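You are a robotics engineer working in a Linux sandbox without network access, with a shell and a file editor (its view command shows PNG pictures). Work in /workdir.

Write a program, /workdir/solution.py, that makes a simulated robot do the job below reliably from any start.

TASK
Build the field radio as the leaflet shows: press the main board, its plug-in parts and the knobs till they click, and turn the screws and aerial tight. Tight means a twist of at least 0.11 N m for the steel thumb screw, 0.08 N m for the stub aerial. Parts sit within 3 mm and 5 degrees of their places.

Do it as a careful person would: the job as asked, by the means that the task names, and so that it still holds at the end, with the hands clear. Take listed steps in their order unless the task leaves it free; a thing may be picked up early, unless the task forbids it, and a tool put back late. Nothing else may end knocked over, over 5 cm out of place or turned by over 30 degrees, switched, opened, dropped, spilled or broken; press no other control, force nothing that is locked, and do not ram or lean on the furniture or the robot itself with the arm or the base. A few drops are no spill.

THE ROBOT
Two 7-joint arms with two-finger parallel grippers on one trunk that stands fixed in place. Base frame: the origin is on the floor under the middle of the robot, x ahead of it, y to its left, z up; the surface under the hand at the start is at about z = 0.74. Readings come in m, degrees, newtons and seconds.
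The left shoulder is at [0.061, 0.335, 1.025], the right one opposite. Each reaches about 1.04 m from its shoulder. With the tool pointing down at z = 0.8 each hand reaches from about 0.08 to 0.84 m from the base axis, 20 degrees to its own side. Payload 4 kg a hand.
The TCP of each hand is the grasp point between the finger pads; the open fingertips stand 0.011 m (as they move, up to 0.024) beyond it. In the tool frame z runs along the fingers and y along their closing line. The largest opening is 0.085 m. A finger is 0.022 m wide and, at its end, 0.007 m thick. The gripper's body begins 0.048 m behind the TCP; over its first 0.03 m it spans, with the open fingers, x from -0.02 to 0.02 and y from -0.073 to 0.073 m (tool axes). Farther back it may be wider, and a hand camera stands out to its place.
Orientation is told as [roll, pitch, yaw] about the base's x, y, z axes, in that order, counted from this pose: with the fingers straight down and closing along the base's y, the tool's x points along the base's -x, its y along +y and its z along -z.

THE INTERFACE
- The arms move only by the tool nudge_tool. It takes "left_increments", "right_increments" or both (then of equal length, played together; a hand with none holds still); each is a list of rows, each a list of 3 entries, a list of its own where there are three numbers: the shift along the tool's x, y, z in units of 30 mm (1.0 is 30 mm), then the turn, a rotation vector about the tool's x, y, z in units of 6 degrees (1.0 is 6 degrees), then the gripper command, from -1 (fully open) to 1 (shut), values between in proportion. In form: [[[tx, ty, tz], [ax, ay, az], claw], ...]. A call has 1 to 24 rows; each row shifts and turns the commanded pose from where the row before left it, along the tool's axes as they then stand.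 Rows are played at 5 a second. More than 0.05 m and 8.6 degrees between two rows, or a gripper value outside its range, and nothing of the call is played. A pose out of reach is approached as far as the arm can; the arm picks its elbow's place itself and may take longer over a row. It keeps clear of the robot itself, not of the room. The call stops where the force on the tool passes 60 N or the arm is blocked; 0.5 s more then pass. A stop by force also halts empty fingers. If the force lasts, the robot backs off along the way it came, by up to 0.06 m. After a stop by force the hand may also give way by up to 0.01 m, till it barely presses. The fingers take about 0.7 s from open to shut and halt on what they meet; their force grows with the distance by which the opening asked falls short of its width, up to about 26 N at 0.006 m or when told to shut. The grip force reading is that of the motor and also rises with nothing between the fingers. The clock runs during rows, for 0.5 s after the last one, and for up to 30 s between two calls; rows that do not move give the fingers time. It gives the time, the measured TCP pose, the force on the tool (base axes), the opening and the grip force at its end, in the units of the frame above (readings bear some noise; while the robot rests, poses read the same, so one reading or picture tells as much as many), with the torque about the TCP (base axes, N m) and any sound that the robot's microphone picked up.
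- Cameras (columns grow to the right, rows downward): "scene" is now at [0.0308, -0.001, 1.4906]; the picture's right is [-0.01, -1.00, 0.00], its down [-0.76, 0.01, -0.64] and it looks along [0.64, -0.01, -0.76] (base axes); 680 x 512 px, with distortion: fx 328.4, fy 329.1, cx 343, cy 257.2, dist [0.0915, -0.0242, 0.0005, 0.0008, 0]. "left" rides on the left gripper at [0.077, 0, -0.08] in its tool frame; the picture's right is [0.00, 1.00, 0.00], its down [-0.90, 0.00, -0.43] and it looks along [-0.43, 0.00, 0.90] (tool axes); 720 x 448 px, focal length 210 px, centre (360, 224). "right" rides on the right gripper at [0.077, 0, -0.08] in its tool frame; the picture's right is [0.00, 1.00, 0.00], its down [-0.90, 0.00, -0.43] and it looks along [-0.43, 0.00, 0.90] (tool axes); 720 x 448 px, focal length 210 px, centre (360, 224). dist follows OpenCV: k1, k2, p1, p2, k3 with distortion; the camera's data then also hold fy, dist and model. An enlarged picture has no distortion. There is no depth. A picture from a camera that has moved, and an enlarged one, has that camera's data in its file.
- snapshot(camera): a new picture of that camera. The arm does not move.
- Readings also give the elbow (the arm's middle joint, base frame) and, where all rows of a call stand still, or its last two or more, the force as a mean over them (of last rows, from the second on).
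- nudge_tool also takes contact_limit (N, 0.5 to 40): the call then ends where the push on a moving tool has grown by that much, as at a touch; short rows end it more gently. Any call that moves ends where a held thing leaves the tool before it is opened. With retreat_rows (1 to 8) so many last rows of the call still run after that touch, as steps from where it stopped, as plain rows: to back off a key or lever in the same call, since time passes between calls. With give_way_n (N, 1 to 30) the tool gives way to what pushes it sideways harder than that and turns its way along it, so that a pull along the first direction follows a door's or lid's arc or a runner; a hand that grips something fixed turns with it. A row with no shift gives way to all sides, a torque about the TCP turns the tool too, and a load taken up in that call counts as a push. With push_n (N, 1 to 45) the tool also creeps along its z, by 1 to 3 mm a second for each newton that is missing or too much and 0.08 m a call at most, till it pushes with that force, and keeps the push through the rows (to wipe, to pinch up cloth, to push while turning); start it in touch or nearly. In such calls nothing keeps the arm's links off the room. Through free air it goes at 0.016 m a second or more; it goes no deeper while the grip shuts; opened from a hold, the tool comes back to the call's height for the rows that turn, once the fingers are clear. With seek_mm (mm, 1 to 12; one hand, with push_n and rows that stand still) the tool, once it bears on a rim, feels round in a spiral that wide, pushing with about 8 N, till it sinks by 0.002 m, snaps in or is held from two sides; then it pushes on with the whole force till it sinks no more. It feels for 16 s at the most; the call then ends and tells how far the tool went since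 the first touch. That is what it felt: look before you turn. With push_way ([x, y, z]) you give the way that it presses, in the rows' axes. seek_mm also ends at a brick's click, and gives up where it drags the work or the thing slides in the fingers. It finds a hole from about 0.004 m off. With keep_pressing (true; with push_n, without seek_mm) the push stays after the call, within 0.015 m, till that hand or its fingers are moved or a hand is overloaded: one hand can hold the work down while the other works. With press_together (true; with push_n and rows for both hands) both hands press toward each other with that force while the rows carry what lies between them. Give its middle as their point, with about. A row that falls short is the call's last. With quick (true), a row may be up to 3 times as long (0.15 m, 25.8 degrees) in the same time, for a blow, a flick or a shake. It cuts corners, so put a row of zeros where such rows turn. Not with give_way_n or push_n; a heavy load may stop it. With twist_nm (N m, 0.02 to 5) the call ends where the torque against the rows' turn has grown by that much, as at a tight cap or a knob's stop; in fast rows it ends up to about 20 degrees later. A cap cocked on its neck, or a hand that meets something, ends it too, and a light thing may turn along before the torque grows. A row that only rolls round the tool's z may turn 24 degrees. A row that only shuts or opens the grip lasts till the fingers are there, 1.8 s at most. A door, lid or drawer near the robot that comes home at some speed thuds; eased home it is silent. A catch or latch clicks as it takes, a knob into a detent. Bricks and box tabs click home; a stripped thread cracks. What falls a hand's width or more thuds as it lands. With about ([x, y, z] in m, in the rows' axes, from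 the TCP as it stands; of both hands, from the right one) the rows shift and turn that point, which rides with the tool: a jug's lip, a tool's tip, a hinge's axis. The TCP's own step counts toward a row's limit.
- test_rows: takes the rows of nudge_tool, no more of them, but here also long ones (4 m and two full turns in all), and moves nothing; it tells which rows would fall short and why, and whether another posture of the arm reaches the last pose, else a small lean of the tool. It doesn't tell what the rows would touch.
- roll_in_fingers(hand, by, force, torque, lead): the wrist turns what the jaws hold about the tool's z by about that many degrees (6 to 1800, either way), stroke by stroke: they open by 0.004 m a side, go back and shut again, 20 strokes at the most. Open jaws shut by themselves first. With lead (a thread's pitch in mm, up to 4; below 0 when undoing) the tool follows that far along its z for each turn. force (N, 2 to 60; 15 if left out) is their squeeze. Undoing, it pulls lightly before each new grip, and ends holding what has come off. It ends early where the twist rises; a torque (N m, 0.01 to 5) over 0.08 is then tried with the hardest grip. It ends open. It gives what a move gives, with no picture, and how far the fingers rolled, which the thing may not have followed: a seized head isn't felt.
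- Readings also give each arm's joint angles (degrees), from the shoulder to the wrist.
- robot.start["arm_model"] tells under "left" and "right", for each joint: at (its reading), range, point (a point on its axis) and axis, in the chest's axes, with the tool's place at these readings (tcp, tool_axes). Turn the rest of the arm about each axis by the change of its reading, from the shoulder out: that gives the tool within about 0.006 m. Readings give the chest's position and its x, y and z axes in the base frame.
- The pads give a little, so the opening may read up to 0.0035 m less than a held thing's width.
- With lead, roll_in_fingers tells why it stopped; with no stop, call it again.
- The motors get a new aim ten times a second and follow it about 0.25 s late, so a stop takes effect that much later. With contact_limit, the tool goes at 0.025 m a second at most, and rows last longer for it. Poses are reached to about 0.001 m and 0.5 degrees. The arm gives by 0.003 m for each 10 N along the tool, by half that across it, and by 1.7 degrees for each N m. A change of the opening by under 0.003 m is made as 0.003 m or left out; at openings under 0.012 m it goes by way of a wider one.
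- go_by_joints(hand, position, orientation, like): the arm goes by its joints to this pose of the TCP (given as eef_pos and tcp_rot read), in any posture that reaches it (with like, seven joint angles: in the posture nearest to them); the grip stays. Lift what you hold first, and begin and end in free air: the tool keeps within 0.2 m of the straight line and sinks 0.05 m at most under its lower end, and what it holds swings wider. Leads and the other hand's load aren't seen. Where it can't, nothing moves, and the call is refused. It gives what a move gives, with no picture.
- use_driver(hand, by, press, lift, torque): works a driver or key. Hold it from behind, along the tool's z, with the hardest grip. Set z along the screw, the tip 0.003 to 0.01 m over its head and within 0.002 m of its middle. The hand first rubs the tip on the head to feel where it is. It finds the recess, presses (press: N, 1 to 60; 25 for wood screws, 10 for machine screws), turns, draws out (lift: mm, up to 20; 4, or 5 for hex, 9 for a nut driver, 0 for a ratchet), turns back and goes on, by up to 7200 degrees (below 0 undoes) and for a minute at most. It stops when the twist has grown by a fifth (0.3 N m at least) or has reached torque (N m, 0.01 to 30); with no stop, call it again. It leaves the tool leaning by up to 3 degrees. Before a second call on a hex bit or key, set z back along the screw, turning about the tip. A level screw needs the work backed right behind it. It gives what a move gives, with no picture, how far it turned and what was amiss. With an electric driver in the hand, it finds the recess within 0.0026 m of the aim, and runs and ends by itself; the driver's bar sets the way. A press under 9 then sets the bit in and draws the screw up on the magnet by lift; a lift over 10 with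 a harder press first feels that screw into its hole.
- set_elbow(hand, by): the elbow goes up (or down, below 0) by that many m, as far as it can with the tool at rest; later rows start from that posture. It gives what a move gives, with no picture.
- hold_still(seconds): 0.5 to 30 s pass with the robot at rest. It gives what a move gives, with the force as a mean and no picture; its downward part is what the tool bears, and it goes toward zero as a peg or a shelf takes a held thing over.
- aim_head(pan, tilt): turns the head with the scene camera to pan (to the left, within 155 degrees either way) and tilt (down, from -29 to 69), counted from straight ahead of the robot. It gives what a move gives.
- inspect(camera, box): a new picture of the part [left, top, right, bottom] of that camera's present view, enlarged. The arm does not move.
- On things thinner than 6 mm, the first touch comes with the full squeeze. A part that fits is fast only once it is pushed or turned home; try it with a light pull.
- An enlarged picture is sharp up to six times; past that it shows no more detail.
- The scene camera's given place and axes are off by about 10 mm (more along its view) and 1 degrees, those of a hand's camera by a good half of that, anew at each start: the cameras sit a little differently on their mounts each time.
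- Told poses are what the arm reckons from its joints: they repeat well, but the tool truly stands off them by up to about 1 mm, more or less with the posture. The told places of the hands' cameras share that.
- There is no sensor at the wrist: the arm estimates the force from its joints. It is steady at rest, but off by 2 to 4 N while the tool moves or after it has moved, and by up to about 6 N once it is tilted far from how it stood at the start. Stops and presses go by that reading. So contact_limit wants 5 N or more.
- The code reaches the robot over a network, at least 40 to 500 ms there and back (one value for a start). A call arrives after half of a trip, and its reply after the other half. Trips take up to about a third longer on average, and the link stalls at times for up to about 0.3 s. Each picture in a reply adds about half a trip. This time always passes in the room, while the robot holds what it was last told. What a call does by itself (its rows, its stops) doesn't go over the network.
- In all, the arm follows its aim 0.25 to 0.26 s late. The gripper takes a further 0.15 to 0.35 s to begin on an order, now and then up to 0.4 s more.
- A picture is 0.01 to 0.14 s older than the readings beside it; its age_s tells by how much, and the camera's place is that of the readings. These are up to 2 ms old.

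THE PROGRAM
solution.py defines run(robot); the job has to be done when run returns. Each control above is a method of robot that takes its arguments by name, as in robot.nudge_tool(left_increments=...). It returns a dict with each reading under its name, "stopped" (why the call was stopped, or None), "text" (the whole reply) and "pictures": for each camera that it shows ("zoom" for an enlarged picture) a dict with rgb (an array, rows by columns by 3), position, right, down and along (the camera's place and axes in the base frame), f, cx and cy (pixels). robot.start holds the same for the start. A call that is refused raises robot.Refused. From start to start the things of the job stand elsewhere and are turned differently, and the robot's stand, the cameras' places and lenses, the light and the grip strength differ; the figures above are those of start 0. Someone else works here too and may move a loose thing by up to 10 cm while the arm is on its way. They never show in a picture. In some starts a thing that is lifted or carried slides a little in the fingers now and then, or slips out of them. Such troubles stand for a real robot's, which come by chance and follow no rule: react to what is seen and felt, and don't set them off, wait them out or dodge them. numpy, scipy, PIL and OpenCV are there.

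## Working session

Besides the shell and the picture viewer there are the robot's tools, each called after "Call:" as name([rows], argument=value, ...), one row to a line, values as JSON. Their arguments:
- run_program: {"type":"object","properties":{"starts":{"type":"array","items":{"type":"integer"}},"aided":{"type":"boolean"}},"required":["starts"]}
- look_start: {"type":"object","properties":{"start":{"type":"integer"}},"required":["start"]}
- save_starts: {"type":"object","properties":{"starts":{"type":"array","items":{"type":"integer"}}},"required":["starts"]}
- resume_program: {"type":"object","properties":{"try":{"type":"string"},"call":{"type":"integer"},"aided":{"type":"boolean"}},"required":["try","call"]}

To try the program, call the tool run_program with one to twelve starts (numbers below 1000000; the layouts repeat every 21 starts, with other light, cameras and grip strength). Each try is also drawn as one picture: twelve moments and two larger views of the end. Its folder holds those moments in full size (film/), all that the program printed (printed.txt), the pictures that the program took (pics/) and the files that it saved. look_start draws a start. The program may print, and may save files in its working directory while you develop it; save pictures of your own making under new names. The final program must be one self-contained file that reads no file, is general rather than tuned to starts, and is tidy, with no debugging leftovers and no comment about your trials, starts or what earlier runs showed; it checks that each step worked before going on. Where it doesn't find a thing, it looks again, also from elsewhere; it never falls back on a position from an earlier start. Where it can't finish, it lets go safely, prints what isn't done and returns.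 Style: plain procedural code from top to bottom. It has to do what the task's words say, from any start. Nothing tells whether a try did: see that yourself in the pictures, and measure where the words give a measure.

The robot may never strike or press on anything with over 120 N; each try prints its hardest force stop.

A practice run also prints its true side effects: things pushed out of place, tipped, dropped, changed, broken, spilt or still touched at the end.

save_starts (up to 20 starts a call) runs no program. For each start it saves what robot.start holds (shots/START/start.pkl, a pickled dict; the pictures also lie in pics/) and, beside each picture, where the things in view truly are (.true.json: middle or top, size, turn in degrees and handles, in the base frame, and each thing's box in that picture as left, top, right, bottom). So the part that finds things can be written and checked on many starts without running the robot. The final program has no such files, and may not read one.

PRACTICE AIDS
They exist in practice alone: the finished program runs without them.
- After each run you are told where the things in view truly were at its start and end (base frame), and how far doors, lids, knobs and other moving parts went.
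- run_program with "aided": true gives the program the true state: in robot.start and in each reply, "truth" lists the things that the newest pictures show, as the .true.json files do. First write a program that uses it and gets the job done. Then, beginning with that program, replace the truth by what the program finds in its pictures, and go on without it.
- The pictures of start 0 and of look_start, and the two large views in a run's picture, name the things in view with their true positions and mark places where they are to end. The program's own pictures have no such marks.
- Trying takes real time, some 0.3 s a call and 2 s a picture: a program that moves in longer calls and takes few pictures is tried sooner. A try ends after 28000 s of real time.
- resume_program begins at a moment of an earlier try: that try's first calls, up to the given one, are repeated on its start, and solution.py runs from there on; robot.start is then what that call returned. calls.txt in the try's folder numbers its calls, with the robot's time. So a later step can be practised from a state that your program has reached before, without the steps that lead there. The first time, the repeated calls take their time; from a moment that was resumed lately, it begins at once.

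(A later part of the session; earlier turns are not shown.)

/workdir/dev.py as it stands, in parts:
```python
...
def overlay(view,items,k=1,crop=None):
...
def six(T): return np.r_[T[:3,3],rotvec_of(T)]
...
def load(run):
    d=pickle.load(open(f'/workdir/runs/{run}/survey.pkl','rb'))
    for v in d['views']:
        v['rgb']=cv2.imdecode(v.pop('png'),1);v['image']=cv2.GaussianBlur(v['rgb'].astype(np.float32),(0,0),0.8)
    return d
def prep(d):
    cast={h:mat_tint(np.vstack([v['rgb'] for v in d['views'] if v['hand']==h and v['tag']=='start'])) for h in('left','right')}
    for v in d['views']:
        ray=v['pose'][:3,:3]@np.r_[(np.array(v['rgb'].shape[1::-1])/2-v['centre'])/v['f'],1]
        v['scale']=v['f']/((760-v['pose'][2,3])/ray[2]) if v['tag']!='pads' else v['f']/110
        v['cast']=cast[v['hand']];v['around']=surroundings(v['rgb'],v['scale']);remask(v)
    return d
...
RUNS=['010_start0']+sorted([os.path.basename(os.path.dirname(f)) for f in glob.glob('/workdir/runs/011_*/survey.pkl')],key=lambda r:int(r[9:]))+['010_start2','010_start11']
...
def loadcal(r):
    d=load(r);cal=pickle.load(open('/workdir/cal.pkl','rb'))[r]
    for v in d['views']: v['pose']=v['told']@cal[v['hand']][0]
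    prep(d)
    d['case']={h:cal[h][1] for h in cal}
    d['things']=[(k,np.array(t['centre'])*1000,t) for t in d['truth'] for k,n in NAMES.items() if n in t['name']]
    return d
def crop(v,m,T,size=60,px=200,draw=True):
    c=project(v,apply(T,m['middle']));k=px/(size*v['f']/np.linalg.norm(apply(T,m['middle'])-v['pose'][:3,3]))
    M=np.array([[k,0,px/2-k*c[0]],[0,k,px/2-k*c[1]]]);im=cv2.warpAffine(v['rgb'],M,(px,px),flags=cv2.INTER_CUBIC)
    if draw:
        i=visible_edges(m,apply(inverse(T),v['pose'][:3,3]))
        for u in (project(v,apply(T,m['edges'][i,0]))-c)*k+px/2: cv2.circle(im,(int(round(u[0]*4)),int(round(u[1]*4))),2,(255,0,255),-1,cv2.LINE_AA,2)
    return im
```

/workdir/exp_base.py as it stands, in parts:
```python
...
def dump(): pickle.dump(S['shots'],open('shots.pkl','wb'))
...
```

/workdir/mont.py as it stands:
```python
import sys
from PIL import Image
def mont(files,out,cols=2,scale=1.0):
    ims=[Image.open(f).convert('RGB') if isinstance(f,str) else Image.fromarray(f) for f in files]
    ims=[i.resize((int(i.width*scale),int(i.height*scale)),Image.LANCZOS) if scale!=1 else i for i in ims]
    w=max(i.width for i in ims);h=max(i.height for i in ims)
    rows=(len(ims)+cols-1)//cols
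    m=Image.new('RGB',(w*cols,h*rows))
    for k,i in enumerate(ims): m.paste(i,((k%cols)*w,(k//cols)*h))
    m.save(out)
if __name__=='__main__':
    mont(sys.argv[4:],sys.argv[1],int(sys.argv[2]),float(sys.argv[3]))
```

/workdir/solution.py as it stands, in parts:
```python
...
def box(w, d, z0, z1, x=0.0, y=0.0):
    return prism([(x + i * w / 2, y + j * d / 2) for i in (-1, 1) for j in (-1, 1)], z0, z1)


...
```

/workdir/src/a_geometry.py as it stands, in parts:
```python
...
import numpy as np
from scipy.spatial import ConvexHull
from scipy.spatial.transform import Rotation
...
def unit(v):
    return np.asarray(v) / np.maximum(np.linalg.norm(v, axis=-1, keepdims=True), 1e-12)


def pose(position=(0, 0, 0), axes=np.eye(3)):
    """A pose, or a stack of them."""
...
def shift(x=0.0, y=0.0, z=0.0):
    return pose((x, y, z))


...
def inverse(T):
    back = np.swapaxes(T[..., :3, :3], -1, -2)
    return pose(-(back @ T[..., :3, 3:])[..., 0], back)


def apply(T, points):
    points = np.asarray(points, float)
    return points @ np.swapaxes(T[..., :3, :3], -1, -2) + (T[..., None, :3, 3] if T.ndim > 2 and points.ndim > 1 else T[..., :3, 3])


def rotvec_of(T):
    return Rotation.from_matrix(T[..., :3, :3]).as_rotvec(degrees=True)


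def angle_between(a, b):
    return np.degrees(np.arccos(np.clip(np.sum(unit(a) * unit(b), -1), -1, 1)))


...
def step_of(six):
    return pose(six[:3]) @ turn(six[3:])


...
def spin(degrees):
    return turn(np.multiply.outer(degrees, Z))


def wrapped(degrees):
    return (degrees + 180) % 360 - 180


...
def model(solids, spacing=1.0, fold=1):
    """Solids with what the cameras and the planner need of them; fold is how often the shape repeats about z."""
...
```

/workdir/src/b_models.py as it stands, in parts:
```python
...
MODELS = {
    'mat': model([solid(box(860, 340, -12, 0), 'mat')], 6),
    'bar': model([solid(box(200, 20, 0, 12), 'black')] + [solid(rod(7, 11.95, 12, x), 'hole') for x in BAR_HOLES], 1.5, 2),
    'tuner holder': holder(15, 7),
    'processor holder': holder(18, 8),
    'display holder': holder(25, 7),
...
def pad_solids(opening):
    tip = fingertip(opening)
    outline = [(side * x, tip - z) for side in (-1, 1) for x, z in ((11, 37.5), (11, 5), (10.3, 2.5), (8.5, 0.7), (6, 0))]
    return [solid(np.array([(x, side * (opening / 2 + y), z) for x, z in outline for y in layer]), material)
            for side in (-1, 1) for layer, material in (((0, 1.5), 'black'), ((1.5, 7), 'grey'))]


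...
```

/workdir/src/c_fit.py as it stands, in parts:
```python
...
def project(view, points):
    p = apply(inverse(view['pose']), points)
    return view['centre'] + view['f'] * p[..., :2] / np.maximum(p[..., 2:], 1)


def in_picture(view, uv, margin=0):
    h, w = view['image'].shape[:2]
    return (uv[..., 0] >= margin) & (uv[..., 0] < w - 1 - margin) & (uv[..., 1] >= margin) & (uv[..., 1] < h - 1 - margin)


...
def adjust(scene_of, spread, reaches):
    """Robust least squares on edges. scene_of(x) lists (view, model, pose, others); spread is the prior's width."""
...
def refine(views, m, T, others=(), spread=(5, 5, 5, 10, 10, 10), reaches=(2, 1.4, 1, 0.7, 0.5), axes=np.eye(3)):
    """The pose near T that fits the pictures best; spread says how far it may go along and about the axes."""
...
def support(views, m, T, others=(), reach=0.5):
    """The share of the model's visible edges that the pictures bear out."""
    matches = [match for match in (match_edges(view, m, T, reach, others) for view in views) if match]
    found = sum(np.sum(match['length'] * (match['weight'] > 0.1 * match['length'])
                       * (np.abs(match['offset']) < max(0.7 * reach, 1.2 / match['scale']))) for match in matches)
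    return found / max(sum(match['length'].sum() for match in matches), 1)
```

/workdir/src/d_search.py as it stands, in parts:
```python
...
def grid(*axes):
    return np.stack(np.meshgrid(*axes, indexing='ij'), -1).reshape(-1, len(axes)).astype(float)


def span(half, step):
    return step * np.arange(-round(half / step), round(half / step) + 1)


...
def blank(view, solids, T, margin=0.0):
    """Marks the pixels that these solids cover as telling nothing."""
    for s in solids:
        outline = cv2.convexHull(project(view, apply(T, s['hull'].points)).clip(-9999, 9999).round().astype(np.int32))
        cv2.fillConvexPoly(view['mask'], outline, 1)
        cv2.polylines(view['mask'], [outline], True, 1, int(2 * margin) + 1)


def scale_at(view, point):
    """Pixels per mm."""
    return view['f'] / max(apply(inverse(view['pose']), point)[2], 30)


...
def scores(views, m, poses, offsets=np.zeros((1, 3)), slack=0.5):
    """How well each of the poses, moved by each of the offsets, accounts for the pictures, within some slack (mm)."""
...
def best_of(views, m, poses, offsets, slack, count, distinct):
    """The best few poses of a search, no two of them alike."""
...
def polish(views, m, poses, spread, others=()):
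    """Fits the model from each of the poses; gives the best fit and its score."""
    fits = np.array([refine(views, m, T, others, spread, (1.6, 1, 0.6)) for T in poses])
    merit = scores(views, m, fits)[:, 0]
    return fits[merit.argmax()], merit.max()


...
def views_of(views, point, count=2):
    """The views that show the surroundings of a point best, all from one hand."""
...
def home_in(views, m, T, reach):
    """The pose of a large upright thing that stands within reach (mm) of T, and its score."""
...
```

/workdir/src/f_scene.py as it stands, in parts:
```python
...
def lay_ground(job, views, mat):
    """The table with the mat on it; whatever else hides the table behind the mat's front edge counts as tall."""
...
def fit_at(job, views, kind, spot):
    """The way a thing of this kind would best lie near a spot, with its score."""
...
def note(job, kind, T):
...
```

View /workdir/v/a.png

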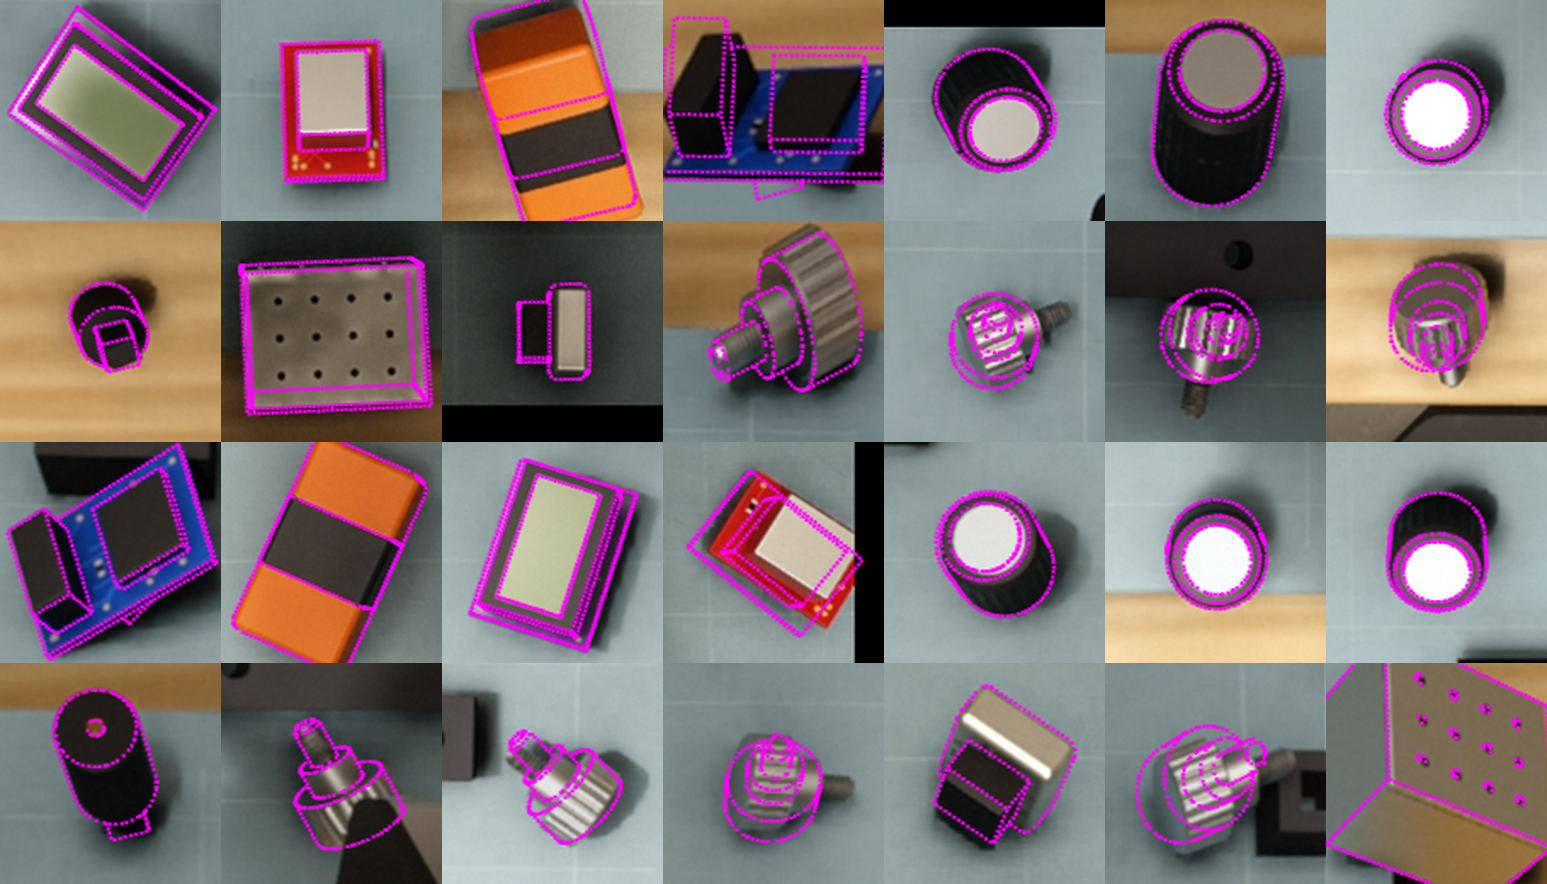

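```bash
cd /workdir && cat >> src/f_scene.py <<'E'


# ---------------------------------------------------------------- calibrating the hand cameras on the case

MOUNT = np.array([4, 4, 6, 0.5, 0.5, 0.5])


def remounted(view, error):
    return {**view, 'pose': view['told'] @ error}


def mount_from(views, case):
    """A first guess at the camera's mounting error: the one that makes the views agree on where the case is."""
    m = MODELS['case']
    seen = [inverse(view['pose']) @ home_in([view], m, case, 28)[0] for view in views]

    def misfit(x):
        T = case @ step_of(x[6:])
        errors = [apply(view['told'] @ step_of(x[:6]) @ local, m['corners'][::4]) - apply(T, m['corners'][::4]) for view, local in zip(views, seen)]
        return np.r_[np.ravel(errors), x[:6] / MOUNT, 200 * T[2, :2], (T[2, 3] - TABLE - 12) / 3]

    x = least_squares(misfit, np.zeros(12), loss='soft_l1').x
    return step_of(x[:6]), case @ step_of(x[6:])


def fit_mount(views, fingers, error, case):
    """The mounting error and the case's pose that fit these views of the case and one of the hand's own pads."""
    pads = model(pad_solids(fingers['opening']), 0.5)
    for reaches, own in (((2, 1.4, 1), []), ((1.4, 1, 0.7, 0.5, 0.5), [(fingers, pads, fingers['tool'])])):
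        def scene_of(x):
            shown = [(view, MODELS['case'], case @ step_of(x[6:])) for view in views] + own
            return [(remounted(view, error @ step_of(x[:6])), m, T, ()) for view, m, T in shown]

        x = adjust(scene_of, np.r_[MOUNT, 5, 5, 5, 0.02, 0.02, 2], reaches)
        error, case = error @ step_of(x[:6]), case @ step_of(x[6:])
    return error, case
E
sed -i 's/^from scipy.spatial import ConvexHull/from scipy.optimize import least_squares\nfrom scipy.spatial import ConvexHull/' src/a_geometry.py
cat > t7.py <<'E'
from dev import *
import time
m=MODELS['case']
def work(r):
    d=prep(load(r));C=pose(d['C'])@spin(-90)
    res={};txt=[]
    for h in ('left','right'):
        vs=[v for v in d['views'] if v['hand']==h and v['tag'] in('case','survey') and in_picture(v,project(v,apply(C,m['edges'][:,0]))).mean()>0.3]
        cs=[v for v in vs if v['tag']=='case'];pv=[v for v in d['views'] if v['hand']==h and v['tag']=='pads'][0]
        D,T=mount_from(cs,C);T=pose(T[:3,3])@spin(rotvec_of(T)[2])
        D,T=fit_mount(vs,pv,D,T)
        res[h]=(D,T)
        txt.append(f"{r} {h[0]} {six(D)} {six(inverse(C)@T)[[0,1,2,5]]} {support([remounted(v,D) for v in vs],m,T):.2f} {support([remounted(pv,D)],model(pad_solids(pv['opening'])),pv['tool']):.2f}")
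    print('\n'.join(txt),flush=True)
    return res
from multiprocessing import Pool
pickle.dump(dict(zip(RUNS,Pool(2).map(work,RUNS,1))),open('cal.pkl','wb'))
E
export OMP_NUM_THREADS=1 OPENBLAS_NUM_THREADS=1; python t7.py
```

```text
010_start0 l [-2.45 -3.46 -0.68  0.3  -0.09 -0.62] [-1.17  0.02  0.49 -0.05] 0.72 0.68
010_start0 r [ 1.25 -2.06 -2.8  -0.42 -0.23 -0.44] [ 0.72 -0.99  0.07  0.01] 0.76 0.76
011_start1 l [ 3.66  1.14 -7.33 -0.01 -0.39 -0.4 ] [ 0.84  0.18 -0.05  0.22] 0.74 0.23
011_start1 r [ 3.1   0.21  3.19 -0.21  0.01 -0.46] [-0.24  0.31  1.66 -0.38] 0.73 0.17
011_start3 l [ 5.4   4.01  0.17 -0.06 -0.01  0.99] [-0.75 -1.19  0.25 -0.08] 0.75 0.33
011_start3 r [ -6.15   7.68 -12.01  -0.21  -0.07   0.12] [ 0.66  0.91  0.55 -0.22] 0.73 0.78
011_start4 l [ 1.15  1.68 -6.29 -0.55  0.13 -0.21] [ 1.04 -0.68  0.46 -0.08] 0.76 0.73
011_start4 r [-1.38 -1.59 -0.45  0.31 -0.33 -0.02] [ 0.17  2.19 -0.09 -0.81] 0.62 0.34
011_start5 l [ 6.65  0.68 -7.62  0.22 -0.15  0.22] [-0.66  0.02  0.67 -0.25] 0.77 0.76
011_start5 r [ 0.37  0.88 -8.85 -0.15 -0.48 -0.04] [ 1.02 -0.69  0.42 -0.12] 0.78 0.32
011_start6 l [-0.41 -4.96 -5.21  0.28 -0.36  0.44] [ 0.52 -1.6  -0.1  -0.25] 0.76 0.39
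011_start6 r [-9.06  3.12 10.28  0.56  0.08  1.34] [1.57 1.55 0.59 0.  ] 0.65 0.65
011_start7 l [-3.37  1.87 -7.05 -0.56  0.4  -0.02] [-0.44  0.66  0.7   0.28] 0.76 0.26
011_start7 r [-7.05 -0.88 -4.42  0.07 -0.3  -0.49] [ 0.76 -1.23 -1.79 -0.14] 0.75 0.48
011_start8 l [ 3.33  0.73 11.09 -0.13 -0.17  0.36] [ 0.27  0.98 -0.28 -0.11] 0.78 0.38
011_start8 r [ 1.33 -0.08 -0.69  0.03  0.23  0.17] [-0.07 -0.96  0.36 -0.83] 0.62 0.26
011_start9 l [-4.17  3.92 -5.01 -0.02 -0.75  0.33] [-1.19 -0.5  -0.49 -0.33] 0.76 0.49
011_start9 r [ -4.56  -0.36 -11.79   0.08   0.64   0.44] [ 0.26 -0.48  0.35  0.06] 0.71 0.44
011_start10 l [ 0.07 -5.24  6.9   0.12  0.07  0.46] [-0.55 -0.89  0.43 -0.08] 0.72 0.22
011_start10 r [ 0.72 -3.09  0.16  0.01  0.12  0.3 ] [ 0.49  1.76  0.49 -0.43] 0.71 0.46
011_start12 l [ -5.76  -0.34 -10.2    0.67   0.32  -0.35] [ 0.83 -0.9   0.57  0.2 ] 0.78 0.71
011_start12 r [ 3.05  7.78 -8.16  0.44 -0.14  0.11] [-0.86  0.69  0.52 -0.04] 0.77 0.76
011_start13 l [ 3.03  0.05 11.41  0.16 -0.37  0.31] [ 0.37  1.04  0.05 -0.15] 0.77 0.45
011_start13 r [-0.89 -0.36 -7.03 -0.18  0.02 -0.1 ] [ 0.65 -1.98  0.31 -0.05] 0.71 0.75
011_start14 l [-0.35  3.33  0.52 -0.19 -0.32 -0.38] [-0.34  0.22 -0.69 -0.14] 0.81 0.17
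011_start14 r [ 3.98  1.1  -2.65  0.02 -0.46  0.09] [ 2.02 -0.89  1.02 -0.02] 0.69 0.38
010_start2 l [-2.85 -5.53 -5.49 -0.54  0.68  0.09] [-0.58 -0.74  1.5   0.07] 0.73 0.40
010_start2 r [ 4.59  5.23  6.59 -0.49 -0.37  0.88] [ 2.36  1.76  0.36 -0.97] 0.78 0.39
010_start11 l [ 4.98  2.1   3.66  0.14 -0.8  -0.36] [-0.11 -0.09  1.12 -0.05] 0.77 0.78
010_start11 r [ 1.11  2.43  8.14 -0.28  0.18  0.17] [ 1.69 -0.05  1.13  0.07] 0.80 0.40
```

```bash
cd /workdir && cat > t8.py <<'E'
from dev import *
ims=[]
for r,h in(('011_start1','right'),('011_start14','left'),('011_start8','right'),('011_start5','left')):
    d=loadcal(r);v=[v for v in d['views'] if v['hand']==h and v['tag']=='pads'][0]
    ims.append(overlay(v,[(model(pad_solids(v['opening']),1.5),v['tool'])]));print(v['opening'])
mont(ims,'v/a.png',2)
E
python t8.py
```

```text
85.2
85.3
85.1
85.1
```

View /workdir/v/a.png

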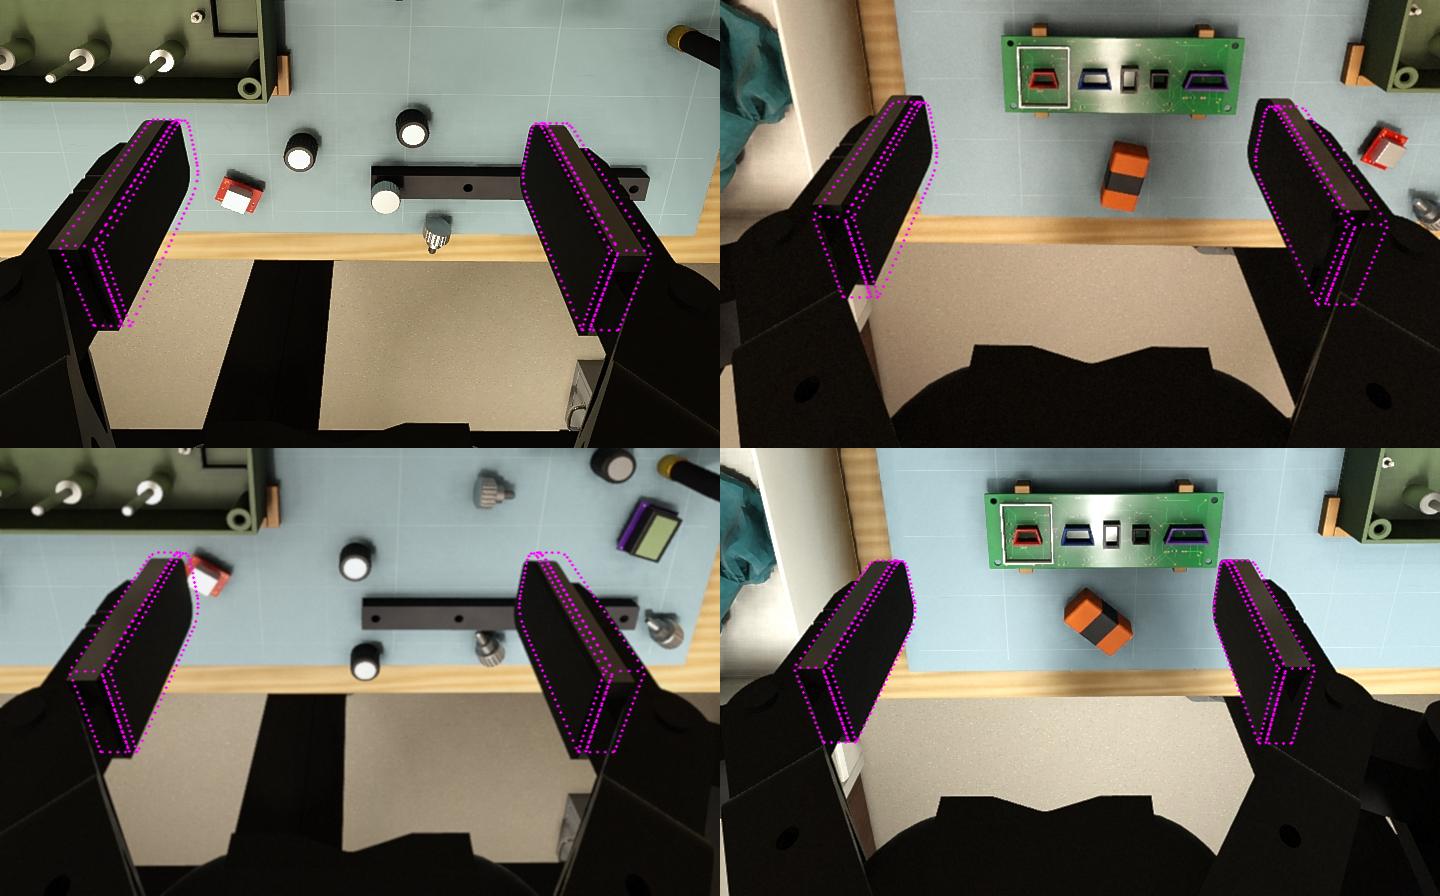

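```bash
cd /workdir && python - <<'E'
s=open('/workdir/src/f_scene.py').read()
a=s.index("MOUNT = np.array")
s=s[:a]+'''MOUNT_SPREAD = np.array([4, 4, 6, 0.5, 0.5, 0.5])
ARM_SPREAD = np.array([0.5, 0.5, 0.5, 0.1, 0.1, 0.1])


def sighting(view, T, points):
    """Where a view shows these points of a fitted model, and how finely."""
    return project(view, apply(T, points)), scale_at(view, T[:3, 3])


def mount_from(views, sightings, case, fingers=None):
    """The camera's mounting error and the case's pose that agree best with the sightings of the case and the pads."""
    def misfit(x):
        error, T, slips = step_of(x[:6]), case @ shift(*x[6:9]) @ spin(x[9]), x[10:].reshape(-1, 6)
        parts = [x[:6] / MOUNT_SPREAD, [(T[2, 3] - TABLE - 12) / 3], np.ravel(slips / ARM_SPREAD)]
        for view, slip, (uv, scale) in zip(views, slips, sightings):
            truly = view['tool'] @ step_of(slip) @ inverse(view['tool']) @ view['told'] @ error
            parts.append(np.ravel(project({**view, 'pose': truly}, apply(T, CASE_POINTS)) - uv) / scale / 0.25)
        if fingers:
            view, (uv, scale) = fingers
            parts.append(np.ravel(project({**view, 'pose': view['told'] @ error}, apply(view['tool'], PAD_POINTS)) - uv) / scale / 0.2)
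        return np.concatenate(parts)

    x = least_squares(misfit, np.zeros(10 + 6 * len(views)), loss='soft_l1').x
    return step_of(x[:6]), case @ shift(*x[6:9]) @ spin(x[9])


def calibrate(views, fingers, case):
    """The mounting error of a hand's camera and the pose of the case, from views of the case and one of the open pads."""
    sightings = [sighting(view, home_in([view], MODELS['case'], case, 28)[0], CASE_POINTS) for view in views]
    error, case = mount_from(views, sightings, case)
    fingers = {**fingers, 'pose': fingers['told'] @ error, 'mask': np.zeros_like(fingers['mask'])}
    pads, tool = model(pad_solids(fingers['opening'])), fingers['tool']
    ray = unit(tool[:3, 3] - fingers['pose'][:3, 3])
    poses = (pose(np.outer(span(3, 0.75), ray))[:, None] @ tool @ spin(span(1.5, 0.5))).reshape(-1, 4, 4)
    rough = best_of([fingers], pads, poses, grid(span(4, 0.5), span(4, 0.5), [0]) @ fingers['pose'][:3, :3].T, 0.4, 5, 0.8)
    fits = [refine([fingers], pads, T, (), (1, 1, 1, 0.5, 0.5, 0.5), (0.6, 0.4, 0.4)) for T in rough]
    fit = max(fits, key=lambda T: support([fingers], pads, T, reach=0.4))
    return mount_from(views, sightings, case, (fingers, sighting(fingers, fit, PAD_POINTS)))
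'''
s=s.replace("ARM_SPREAD = np.array([0.5, 0.5, 0.5, 0.1, 0.1, 0.1])\n","ARM_SPREAD = np.array([0.5, 0.5, 0.5, 0.1, 0.1, 0.1])\nCASE_POINTS = box(200, 100, 3, 36)\nPAD_POINTS = box(22, 85, -20, 8)\n")
open('/workdir/src/f_scene.py','w').write(s)
s=open('/workdir/t7.py').read()
s=s.replace("        D,T=mount_from(cs,C);T=pose(T[:3,3])@spin(rotvec_of(T)[2])\n        D,T=fit_mount(vs,pv,D,T)\n","        vs=cs+sorted([v for v in vs if v['tag']=='survey'],key=lambda v:-in_picture(v,project(v,apply(C,m['edges'][:,0]))).mean())[:2];D,T=calibrate(vs,pv,C)\n")
s=s.replace("m=MODELS['case']\n","m=MODELS['case']\ndef remounted(v,D): return dict(v,pose=v['told']@D)\n")
open('/workdir/t7.py','w').write(s)
E
export OMP_NUM_THREADS=1 OPENBLAS_NUM_THREADS=1; python t7.py
```

```text
010_start0 l [-3.16 -3.95 -0.23  0.08  0.37 -0.52] [-0.1  -0.13  0.62 -0.02] 0.47 0.82
010_start0 r [ 0.93 -1.55 -2.96 -0.14 -0.14 -0.61] [ 0.97 -0.78 -0.51  0.19] 0.58 0.76
011_start1 l [ 1.84  1.84 -7.31  0.1  -0.13  0.13] [ 0.86 -0.43  0.1  -0.33] 0.57 0.77
011_start1 r [ 3.19  0.5   4.67 -0.05  0.48 -0.85] [-0.34 -0.39 -0.24  0.17] 0.34 0.80
011_start3 l [ 6.56  3.37 -0.82 -0.09 -0.02  1.3 ] [ 0.02 -0.83  0.64 -0.34] 0.32 0.77
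011_start3 r [ -6.81   7.78 -11.98  -0.14   0.26   0.15] [ 1.42  0.73  0.71 -0.03] 0.56 0.76
011_start4 l [ 1.47  1.8  -6.35 -0.48  0.02 -0.06] [ 0.99 -0.75  0.24 -0.24] 0.78 0.73
011_start4 r [-2.34 -0.23 -0.26  0.16  0.15 -0.73] [0.85 1.33 0.13 0.05] 0.40 0.84
011_start5 l [ 6.59  0.52 -7.72  0.09 -0.02  0.36] [-0.42 -0.32  0.62 -0.31] 0.55 0.80
011_start5 r [-1.35 -0.33 -8.98 -0.22 -0.09 -0.27] [ 1.57 -0.87  0.35  0.27] 0.58 0.67
011_start6 l [ 0.05 -5.92 -6.45  0.13 -0.31  0.26] [ 0.67 -1.17  0.57 -0.06] 0.52 0.77
011_start6 r [-10.28   2.87  10.78   0.4    0.47   0.82] [1.9  0.79 0.46 0.68] 0.47 0.74
011_start7 l [-0.98  3.85 -6.81 -0.31 -0.    0.45] [ 0.23 -0.04  0.44 -0.29] 0.45 0.79
011_start7 r [-7.15 -1.34 -5.57  0.12 -0.09 -0.85] [ 1.41 -1.44 -0.9   0.35] 0.58 0.76
011_start8 l [ 3.85  1.83 11.06 -0.17 -0.21  0.09] [ 0.23  0.6  -0.02  0.13] 0.46 0.71
011_start8 r [ 0.53 -1.94 -0.82 -0.06  1.02 -0.45] [ 1.3  -0.01  0.4   0.15] 0.31 0.80
011_start10 l [ 0.72 -6.12  7.07  0.07  0.3   0.52] [ 0.26 -0.47  0.01 -0.06] 0.33 0.72
011_start10 r [-0.39 -1.38 -0.45  0.12  0.18  0.09] [ 0.9   1.71  1.52 -0.21] 0.54 0.78
011_start9 l [-3.72  2.97 -6.12 -0.28 -0.62  0.36] [-0.37 -0.62  0.36 -0.32] 0.53 0.75
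011_start9 r [ -5.28  -1.49 -13.06  -0.23   0.59   0.43] [ 0.8  -0.4   1.49  0.13] 0.50 0.74
011_start12 l [ -4.77  -0.41 -10.41   0.65   0.     0.05] [ 0.69 -0.98  0.23 -0.31] 0.68 0.75
011_start12 r [ 2.41  7.6  -8.15  0.31  0.13 -0.01] [-0.07  0.48  0.92  0.26] 0.55 0.74
011_start13 l [ 3.88  1.63 10.99  0.34 -0.33  0.45] [ 0.84  0.43  0.2  -0.24] 0.39 0.72
011_start13 r [-1.97  0.31 -7.21  0.18  0.41 -0.4 ] [ 1.22 -2.06  0.15  0.49] 0.60 0.75
010_start2 l [-1.94 -7.22 -4.67 -0.61  0.43 -0.16] [-1.02 -0.27  0.21  0.21] 0.53 0.76
010_start2 r [ 3.2   6.01  7.15 -0.68  0.21 -0.07] [1.77 2.07 0.06 0.02] 0.37 0.79
011_start14 l [ 1.32  5.32 -1.13  0.06 -0.33 -0.26] [ 0.3   0.42  0.96 -0.22] 0.27 0.72
011_start14 r [ 2.2  -0.01 -2.5   0.13  0.1   0.  ] [ 3.09 -0.45  1.31  0.43] 0.43 0.73
010_start11 l [ 4.51  2.34  3.49  0.26 -0.49 -0.26] [ 0.41  0.52  0.96 -0.03] 0.50 0.77
010_start11 r [-0.41  2.62  8.09 -0.16  0.15  0.17] [ 2.18 -0.42  0.86  0.06] 0.34 0.76
```

```bash
cd /workdir && python - <<'E'
s=open('/workdir/src/d_search.py').read()
s=s.replace("""    merit = scores(views, m, fits)[:, 0]
""","""    merit = np.mean([scores([view], m, fits, grid(span(1, 0.5), span(1, 0.5), [0])).max(1) for view in views], 0)
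""")
open('/workdir/src/d_search.py','w').write(s)
E
cat > t19.py <<'E'
from dev import *
import dev,time,sys,collections
kinds=sys.argv[1].split(',')
def work(r):
    d=loadcal(r);sv=[v for v in d['views'] if v['tag']=='survey'];rng=np.random.default_rng(1)
    job={'things':[]};mat=d['case']['right']@shift(0,-20,0)
    lay_ground(job,sv,mat);C=d['case']['right']
    for k,p in zip(HOLDERS+['bar'],[(185,90,0),(255,90,90),(340,90,0),(250,15,0),(310,15,0),(275,-138,0)]): note(job,k,C@shift(p[0],p[1])@spin(p[2]))
    for v in sv:
        for t in job['things']: blank(v,t['model']['solids'],t['pose'])
    out=[]
    for k,c,t in d['things']:
        if k not in kinds: continue
        spot=np.r_[c[:2]+rng.uniform(-4,4,2),760];t0=time.time()
        T,s=fit_at(job,sv,k,spot);m=MODELS[k]
        e=np.linalg.norm(apply(T,m['middle'])-c);tl=angle_between(T[:3,2],Z)
        ye=abs(wrapped((np.degrees(np.arctan2(T[1,0],T[0,0]))-t['yaw'])*(2 if k!='processor' else 1)))/(2 if k!='processor' else 1) if m['fold']<4 else 0
        out.append((r,k,s,e,tl,t['tilt'],ye,[crop(v,m,T,52,130) for v in (views_of(sv,spot)*2)[:2]],time.time()-t0))
    return out
from multiprocessing import Pool
res=sum(Pool(2).map(work,RUNS,1),[])
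for k in kinds:
    a=[x for x in res if x[1]==k];bad=[x for x in a if x[3]>5 or abs(x[4]-x[5])>12 or x[6]>10]
    print(k,len(a),'bad',len(bad),'score',np.percentile([x[2] for x in a],[0,10,50]).round(),'t',np.mean([x[8] for x in a]).round(2),[(x[0][9:],round(x[2]),round(x[3]),round(x[4]),x[5],round(x[6])) for x in bad])
bad=[x for x in res if x[3]>5 or abs(x[4]-x[5])>12 or x[6]>10] if len(sys.argv)<3 else res
if bad: mont(sum([x[7] for x in bad],[])[:120] if len(sys.argv)<3 else [x[7][0] for x in bad],'v/a.png',12,1)
E
export OMP_NUM_THREADS=1 OPENBLAS_NUM_THREADS=1; time python t19.py screw,crystal,shield,knob,buzzer,tuner,processor,display,battery
```

```text
screw 60 bad 48 score [19. 45. 61.] t 0.13 [('0', 66, 9, 166, 90, 0), ('0', 66, 8, 164, 90, 0), ('1', 51, 8, 163, 90, 0), ('1', 63, 10, 165, 90, 0), ('1', 50, 7, 166, 103, 0), ('3', 49, 10, 167, 90, 0), ('3', 61, 10, 162, 90, 0), ('3', 57, 9, 164, 105, 0), ('3', 40, 8, 164, 90, 0), ('4', 59, 6, 162, 90, 0), ('4', 65, 10, 178, 90, 0), ('4', 22, 7, 176, 65, 0), ('5', 63, 9, 153, 90, 0), ('5', 61, 10, 178, 90, 0), ('5', 64, 8, 166, 90, 0), ('6', 56, 12, 150, 90, 0), ('6', 44, 5, 91, 90, 0), ('6', 40, 3, 133, 90, 0), ('6', 54, 10, 166, 90, 0), ('7', 60, 14, 119, 64, 0), ('7', 46, 10, 180, 90, 0), ('7', 45, 8, 178, 90, 0), ('7', 62, 8, 177, 90, 0), ('8', 59, 13, 163, 90, 0), ('8', 75, 3, 118, 103, 0), ('8', 66, 11, 151, 90, 0), ('9', 66, 2, 77, 90, 0), ('9', 65, 9, 167, 90, 0), ('9', 61, 10, 166, 90, 0), ('9', 57, 5, 118, 103, 0), ('10', 51, 10, 152, 90, 0), ('10', 50, 2, 168, 90, 0), ('12', 60, 10, 164, 90, 0), ('12', 63, 8, 169, 90, 0), ('12', 67, 9, 164, 90, 0), ('12', 40, 10, 163, 90, 0), ('13', 66, 11, 178, 90, 0), ('13', 71, 11, 177, 90, 0), ('13', 66, 11, 136, 90, 0), ('13', 60, 7, 162, 90, 0), ('14', 47, 5,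 116, 104, 0), ('14', 47, 8, 151, 90, 0), ('14', 49, 9, 177, 90, 0), ('2', 54, 14, 166, 90, 0), ('2', 62, 9, 179, 90, 0), ('2', 63, 9, 166, 90, 0), ('11', 52, 13, 167, 90, 0), ('11', 64, 8, 164, 90, 0)]
crystal 15 bad 11 score [24. 36. 60.] t 0.16 [('0', 85, 1, 88, 90, 22), ('1', 35, 4, 91, 90, 24), ('3', 57, 2, 92, 90, 14), ('4', 81, 1, 86, 90, 16), ('7', 62, 6, 64, 90, 13), ('9', 38, 11, 118, 90, 14), ('10', 58, 2, 92, 90, 21), ('12', 69, 2, 93, 90, 31), ('13', 84, 1, 91, 90, 10), ('2', 66, 1, 89, 90, 76), ('11', 50, 2, 113, 90, 12)]
shield 15 bad 4 score [ 30.  98. 151.] t 0.32 [('0', 151, 1, 179, 0, 0), ('3', 30, 10, 134, 0, 84), ('4', 138, 1, 178, 0, 0), ('11', 208, 5, 172, 0, 0)]
knob 45 bad 6 score [ 53.  76. 121.] t 0.14 [('0', 62, 4, 1, 90, 0), ('7', 57, 4, 3, 90, 0), ('8', 131, 10, 12, 0, 0), ('12', 77, 1, 12, 88, 0), ('2', 60, 1, 10, 90, 0), ('11', 53, 3, 15, 180, 0)]
buzzer 15 bad 0 score [48. 58. 84.] t 0.14 []
tuner 15 bad 2 score [ 87.  92. 115.] t 0.26 [('8', 87, 6, 6, 0, 4), ('2', 117, 7, 177, 180, 4)]
processor 15 bad 1 score [ 85. 138. 194.] t 0.35 [('11', 85, 6, 33, 26, 2)]
display 15 bad 0 score [158. 165. 219.] t 0.37 []
battery 15 bad 8 score [ 80.  99. 178.] t 0.28 [('3', 174, 1, 179, 0, 0), ('6', 196, 2, 178, 0, 0), ('7', 178, 1, 178, 0, 0), ('8', 187, 1, 179, 0, 0), ('9', 192, 1, 179, 0, 1), ('13', 187, 1, 178, 0, 0), ('2', 147, 1, 179, 0, 0), ('11', 80, 4, 68, 90, 4)]
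real	0m34.971s
user	1m3.435s
sys	0m0.751s
```

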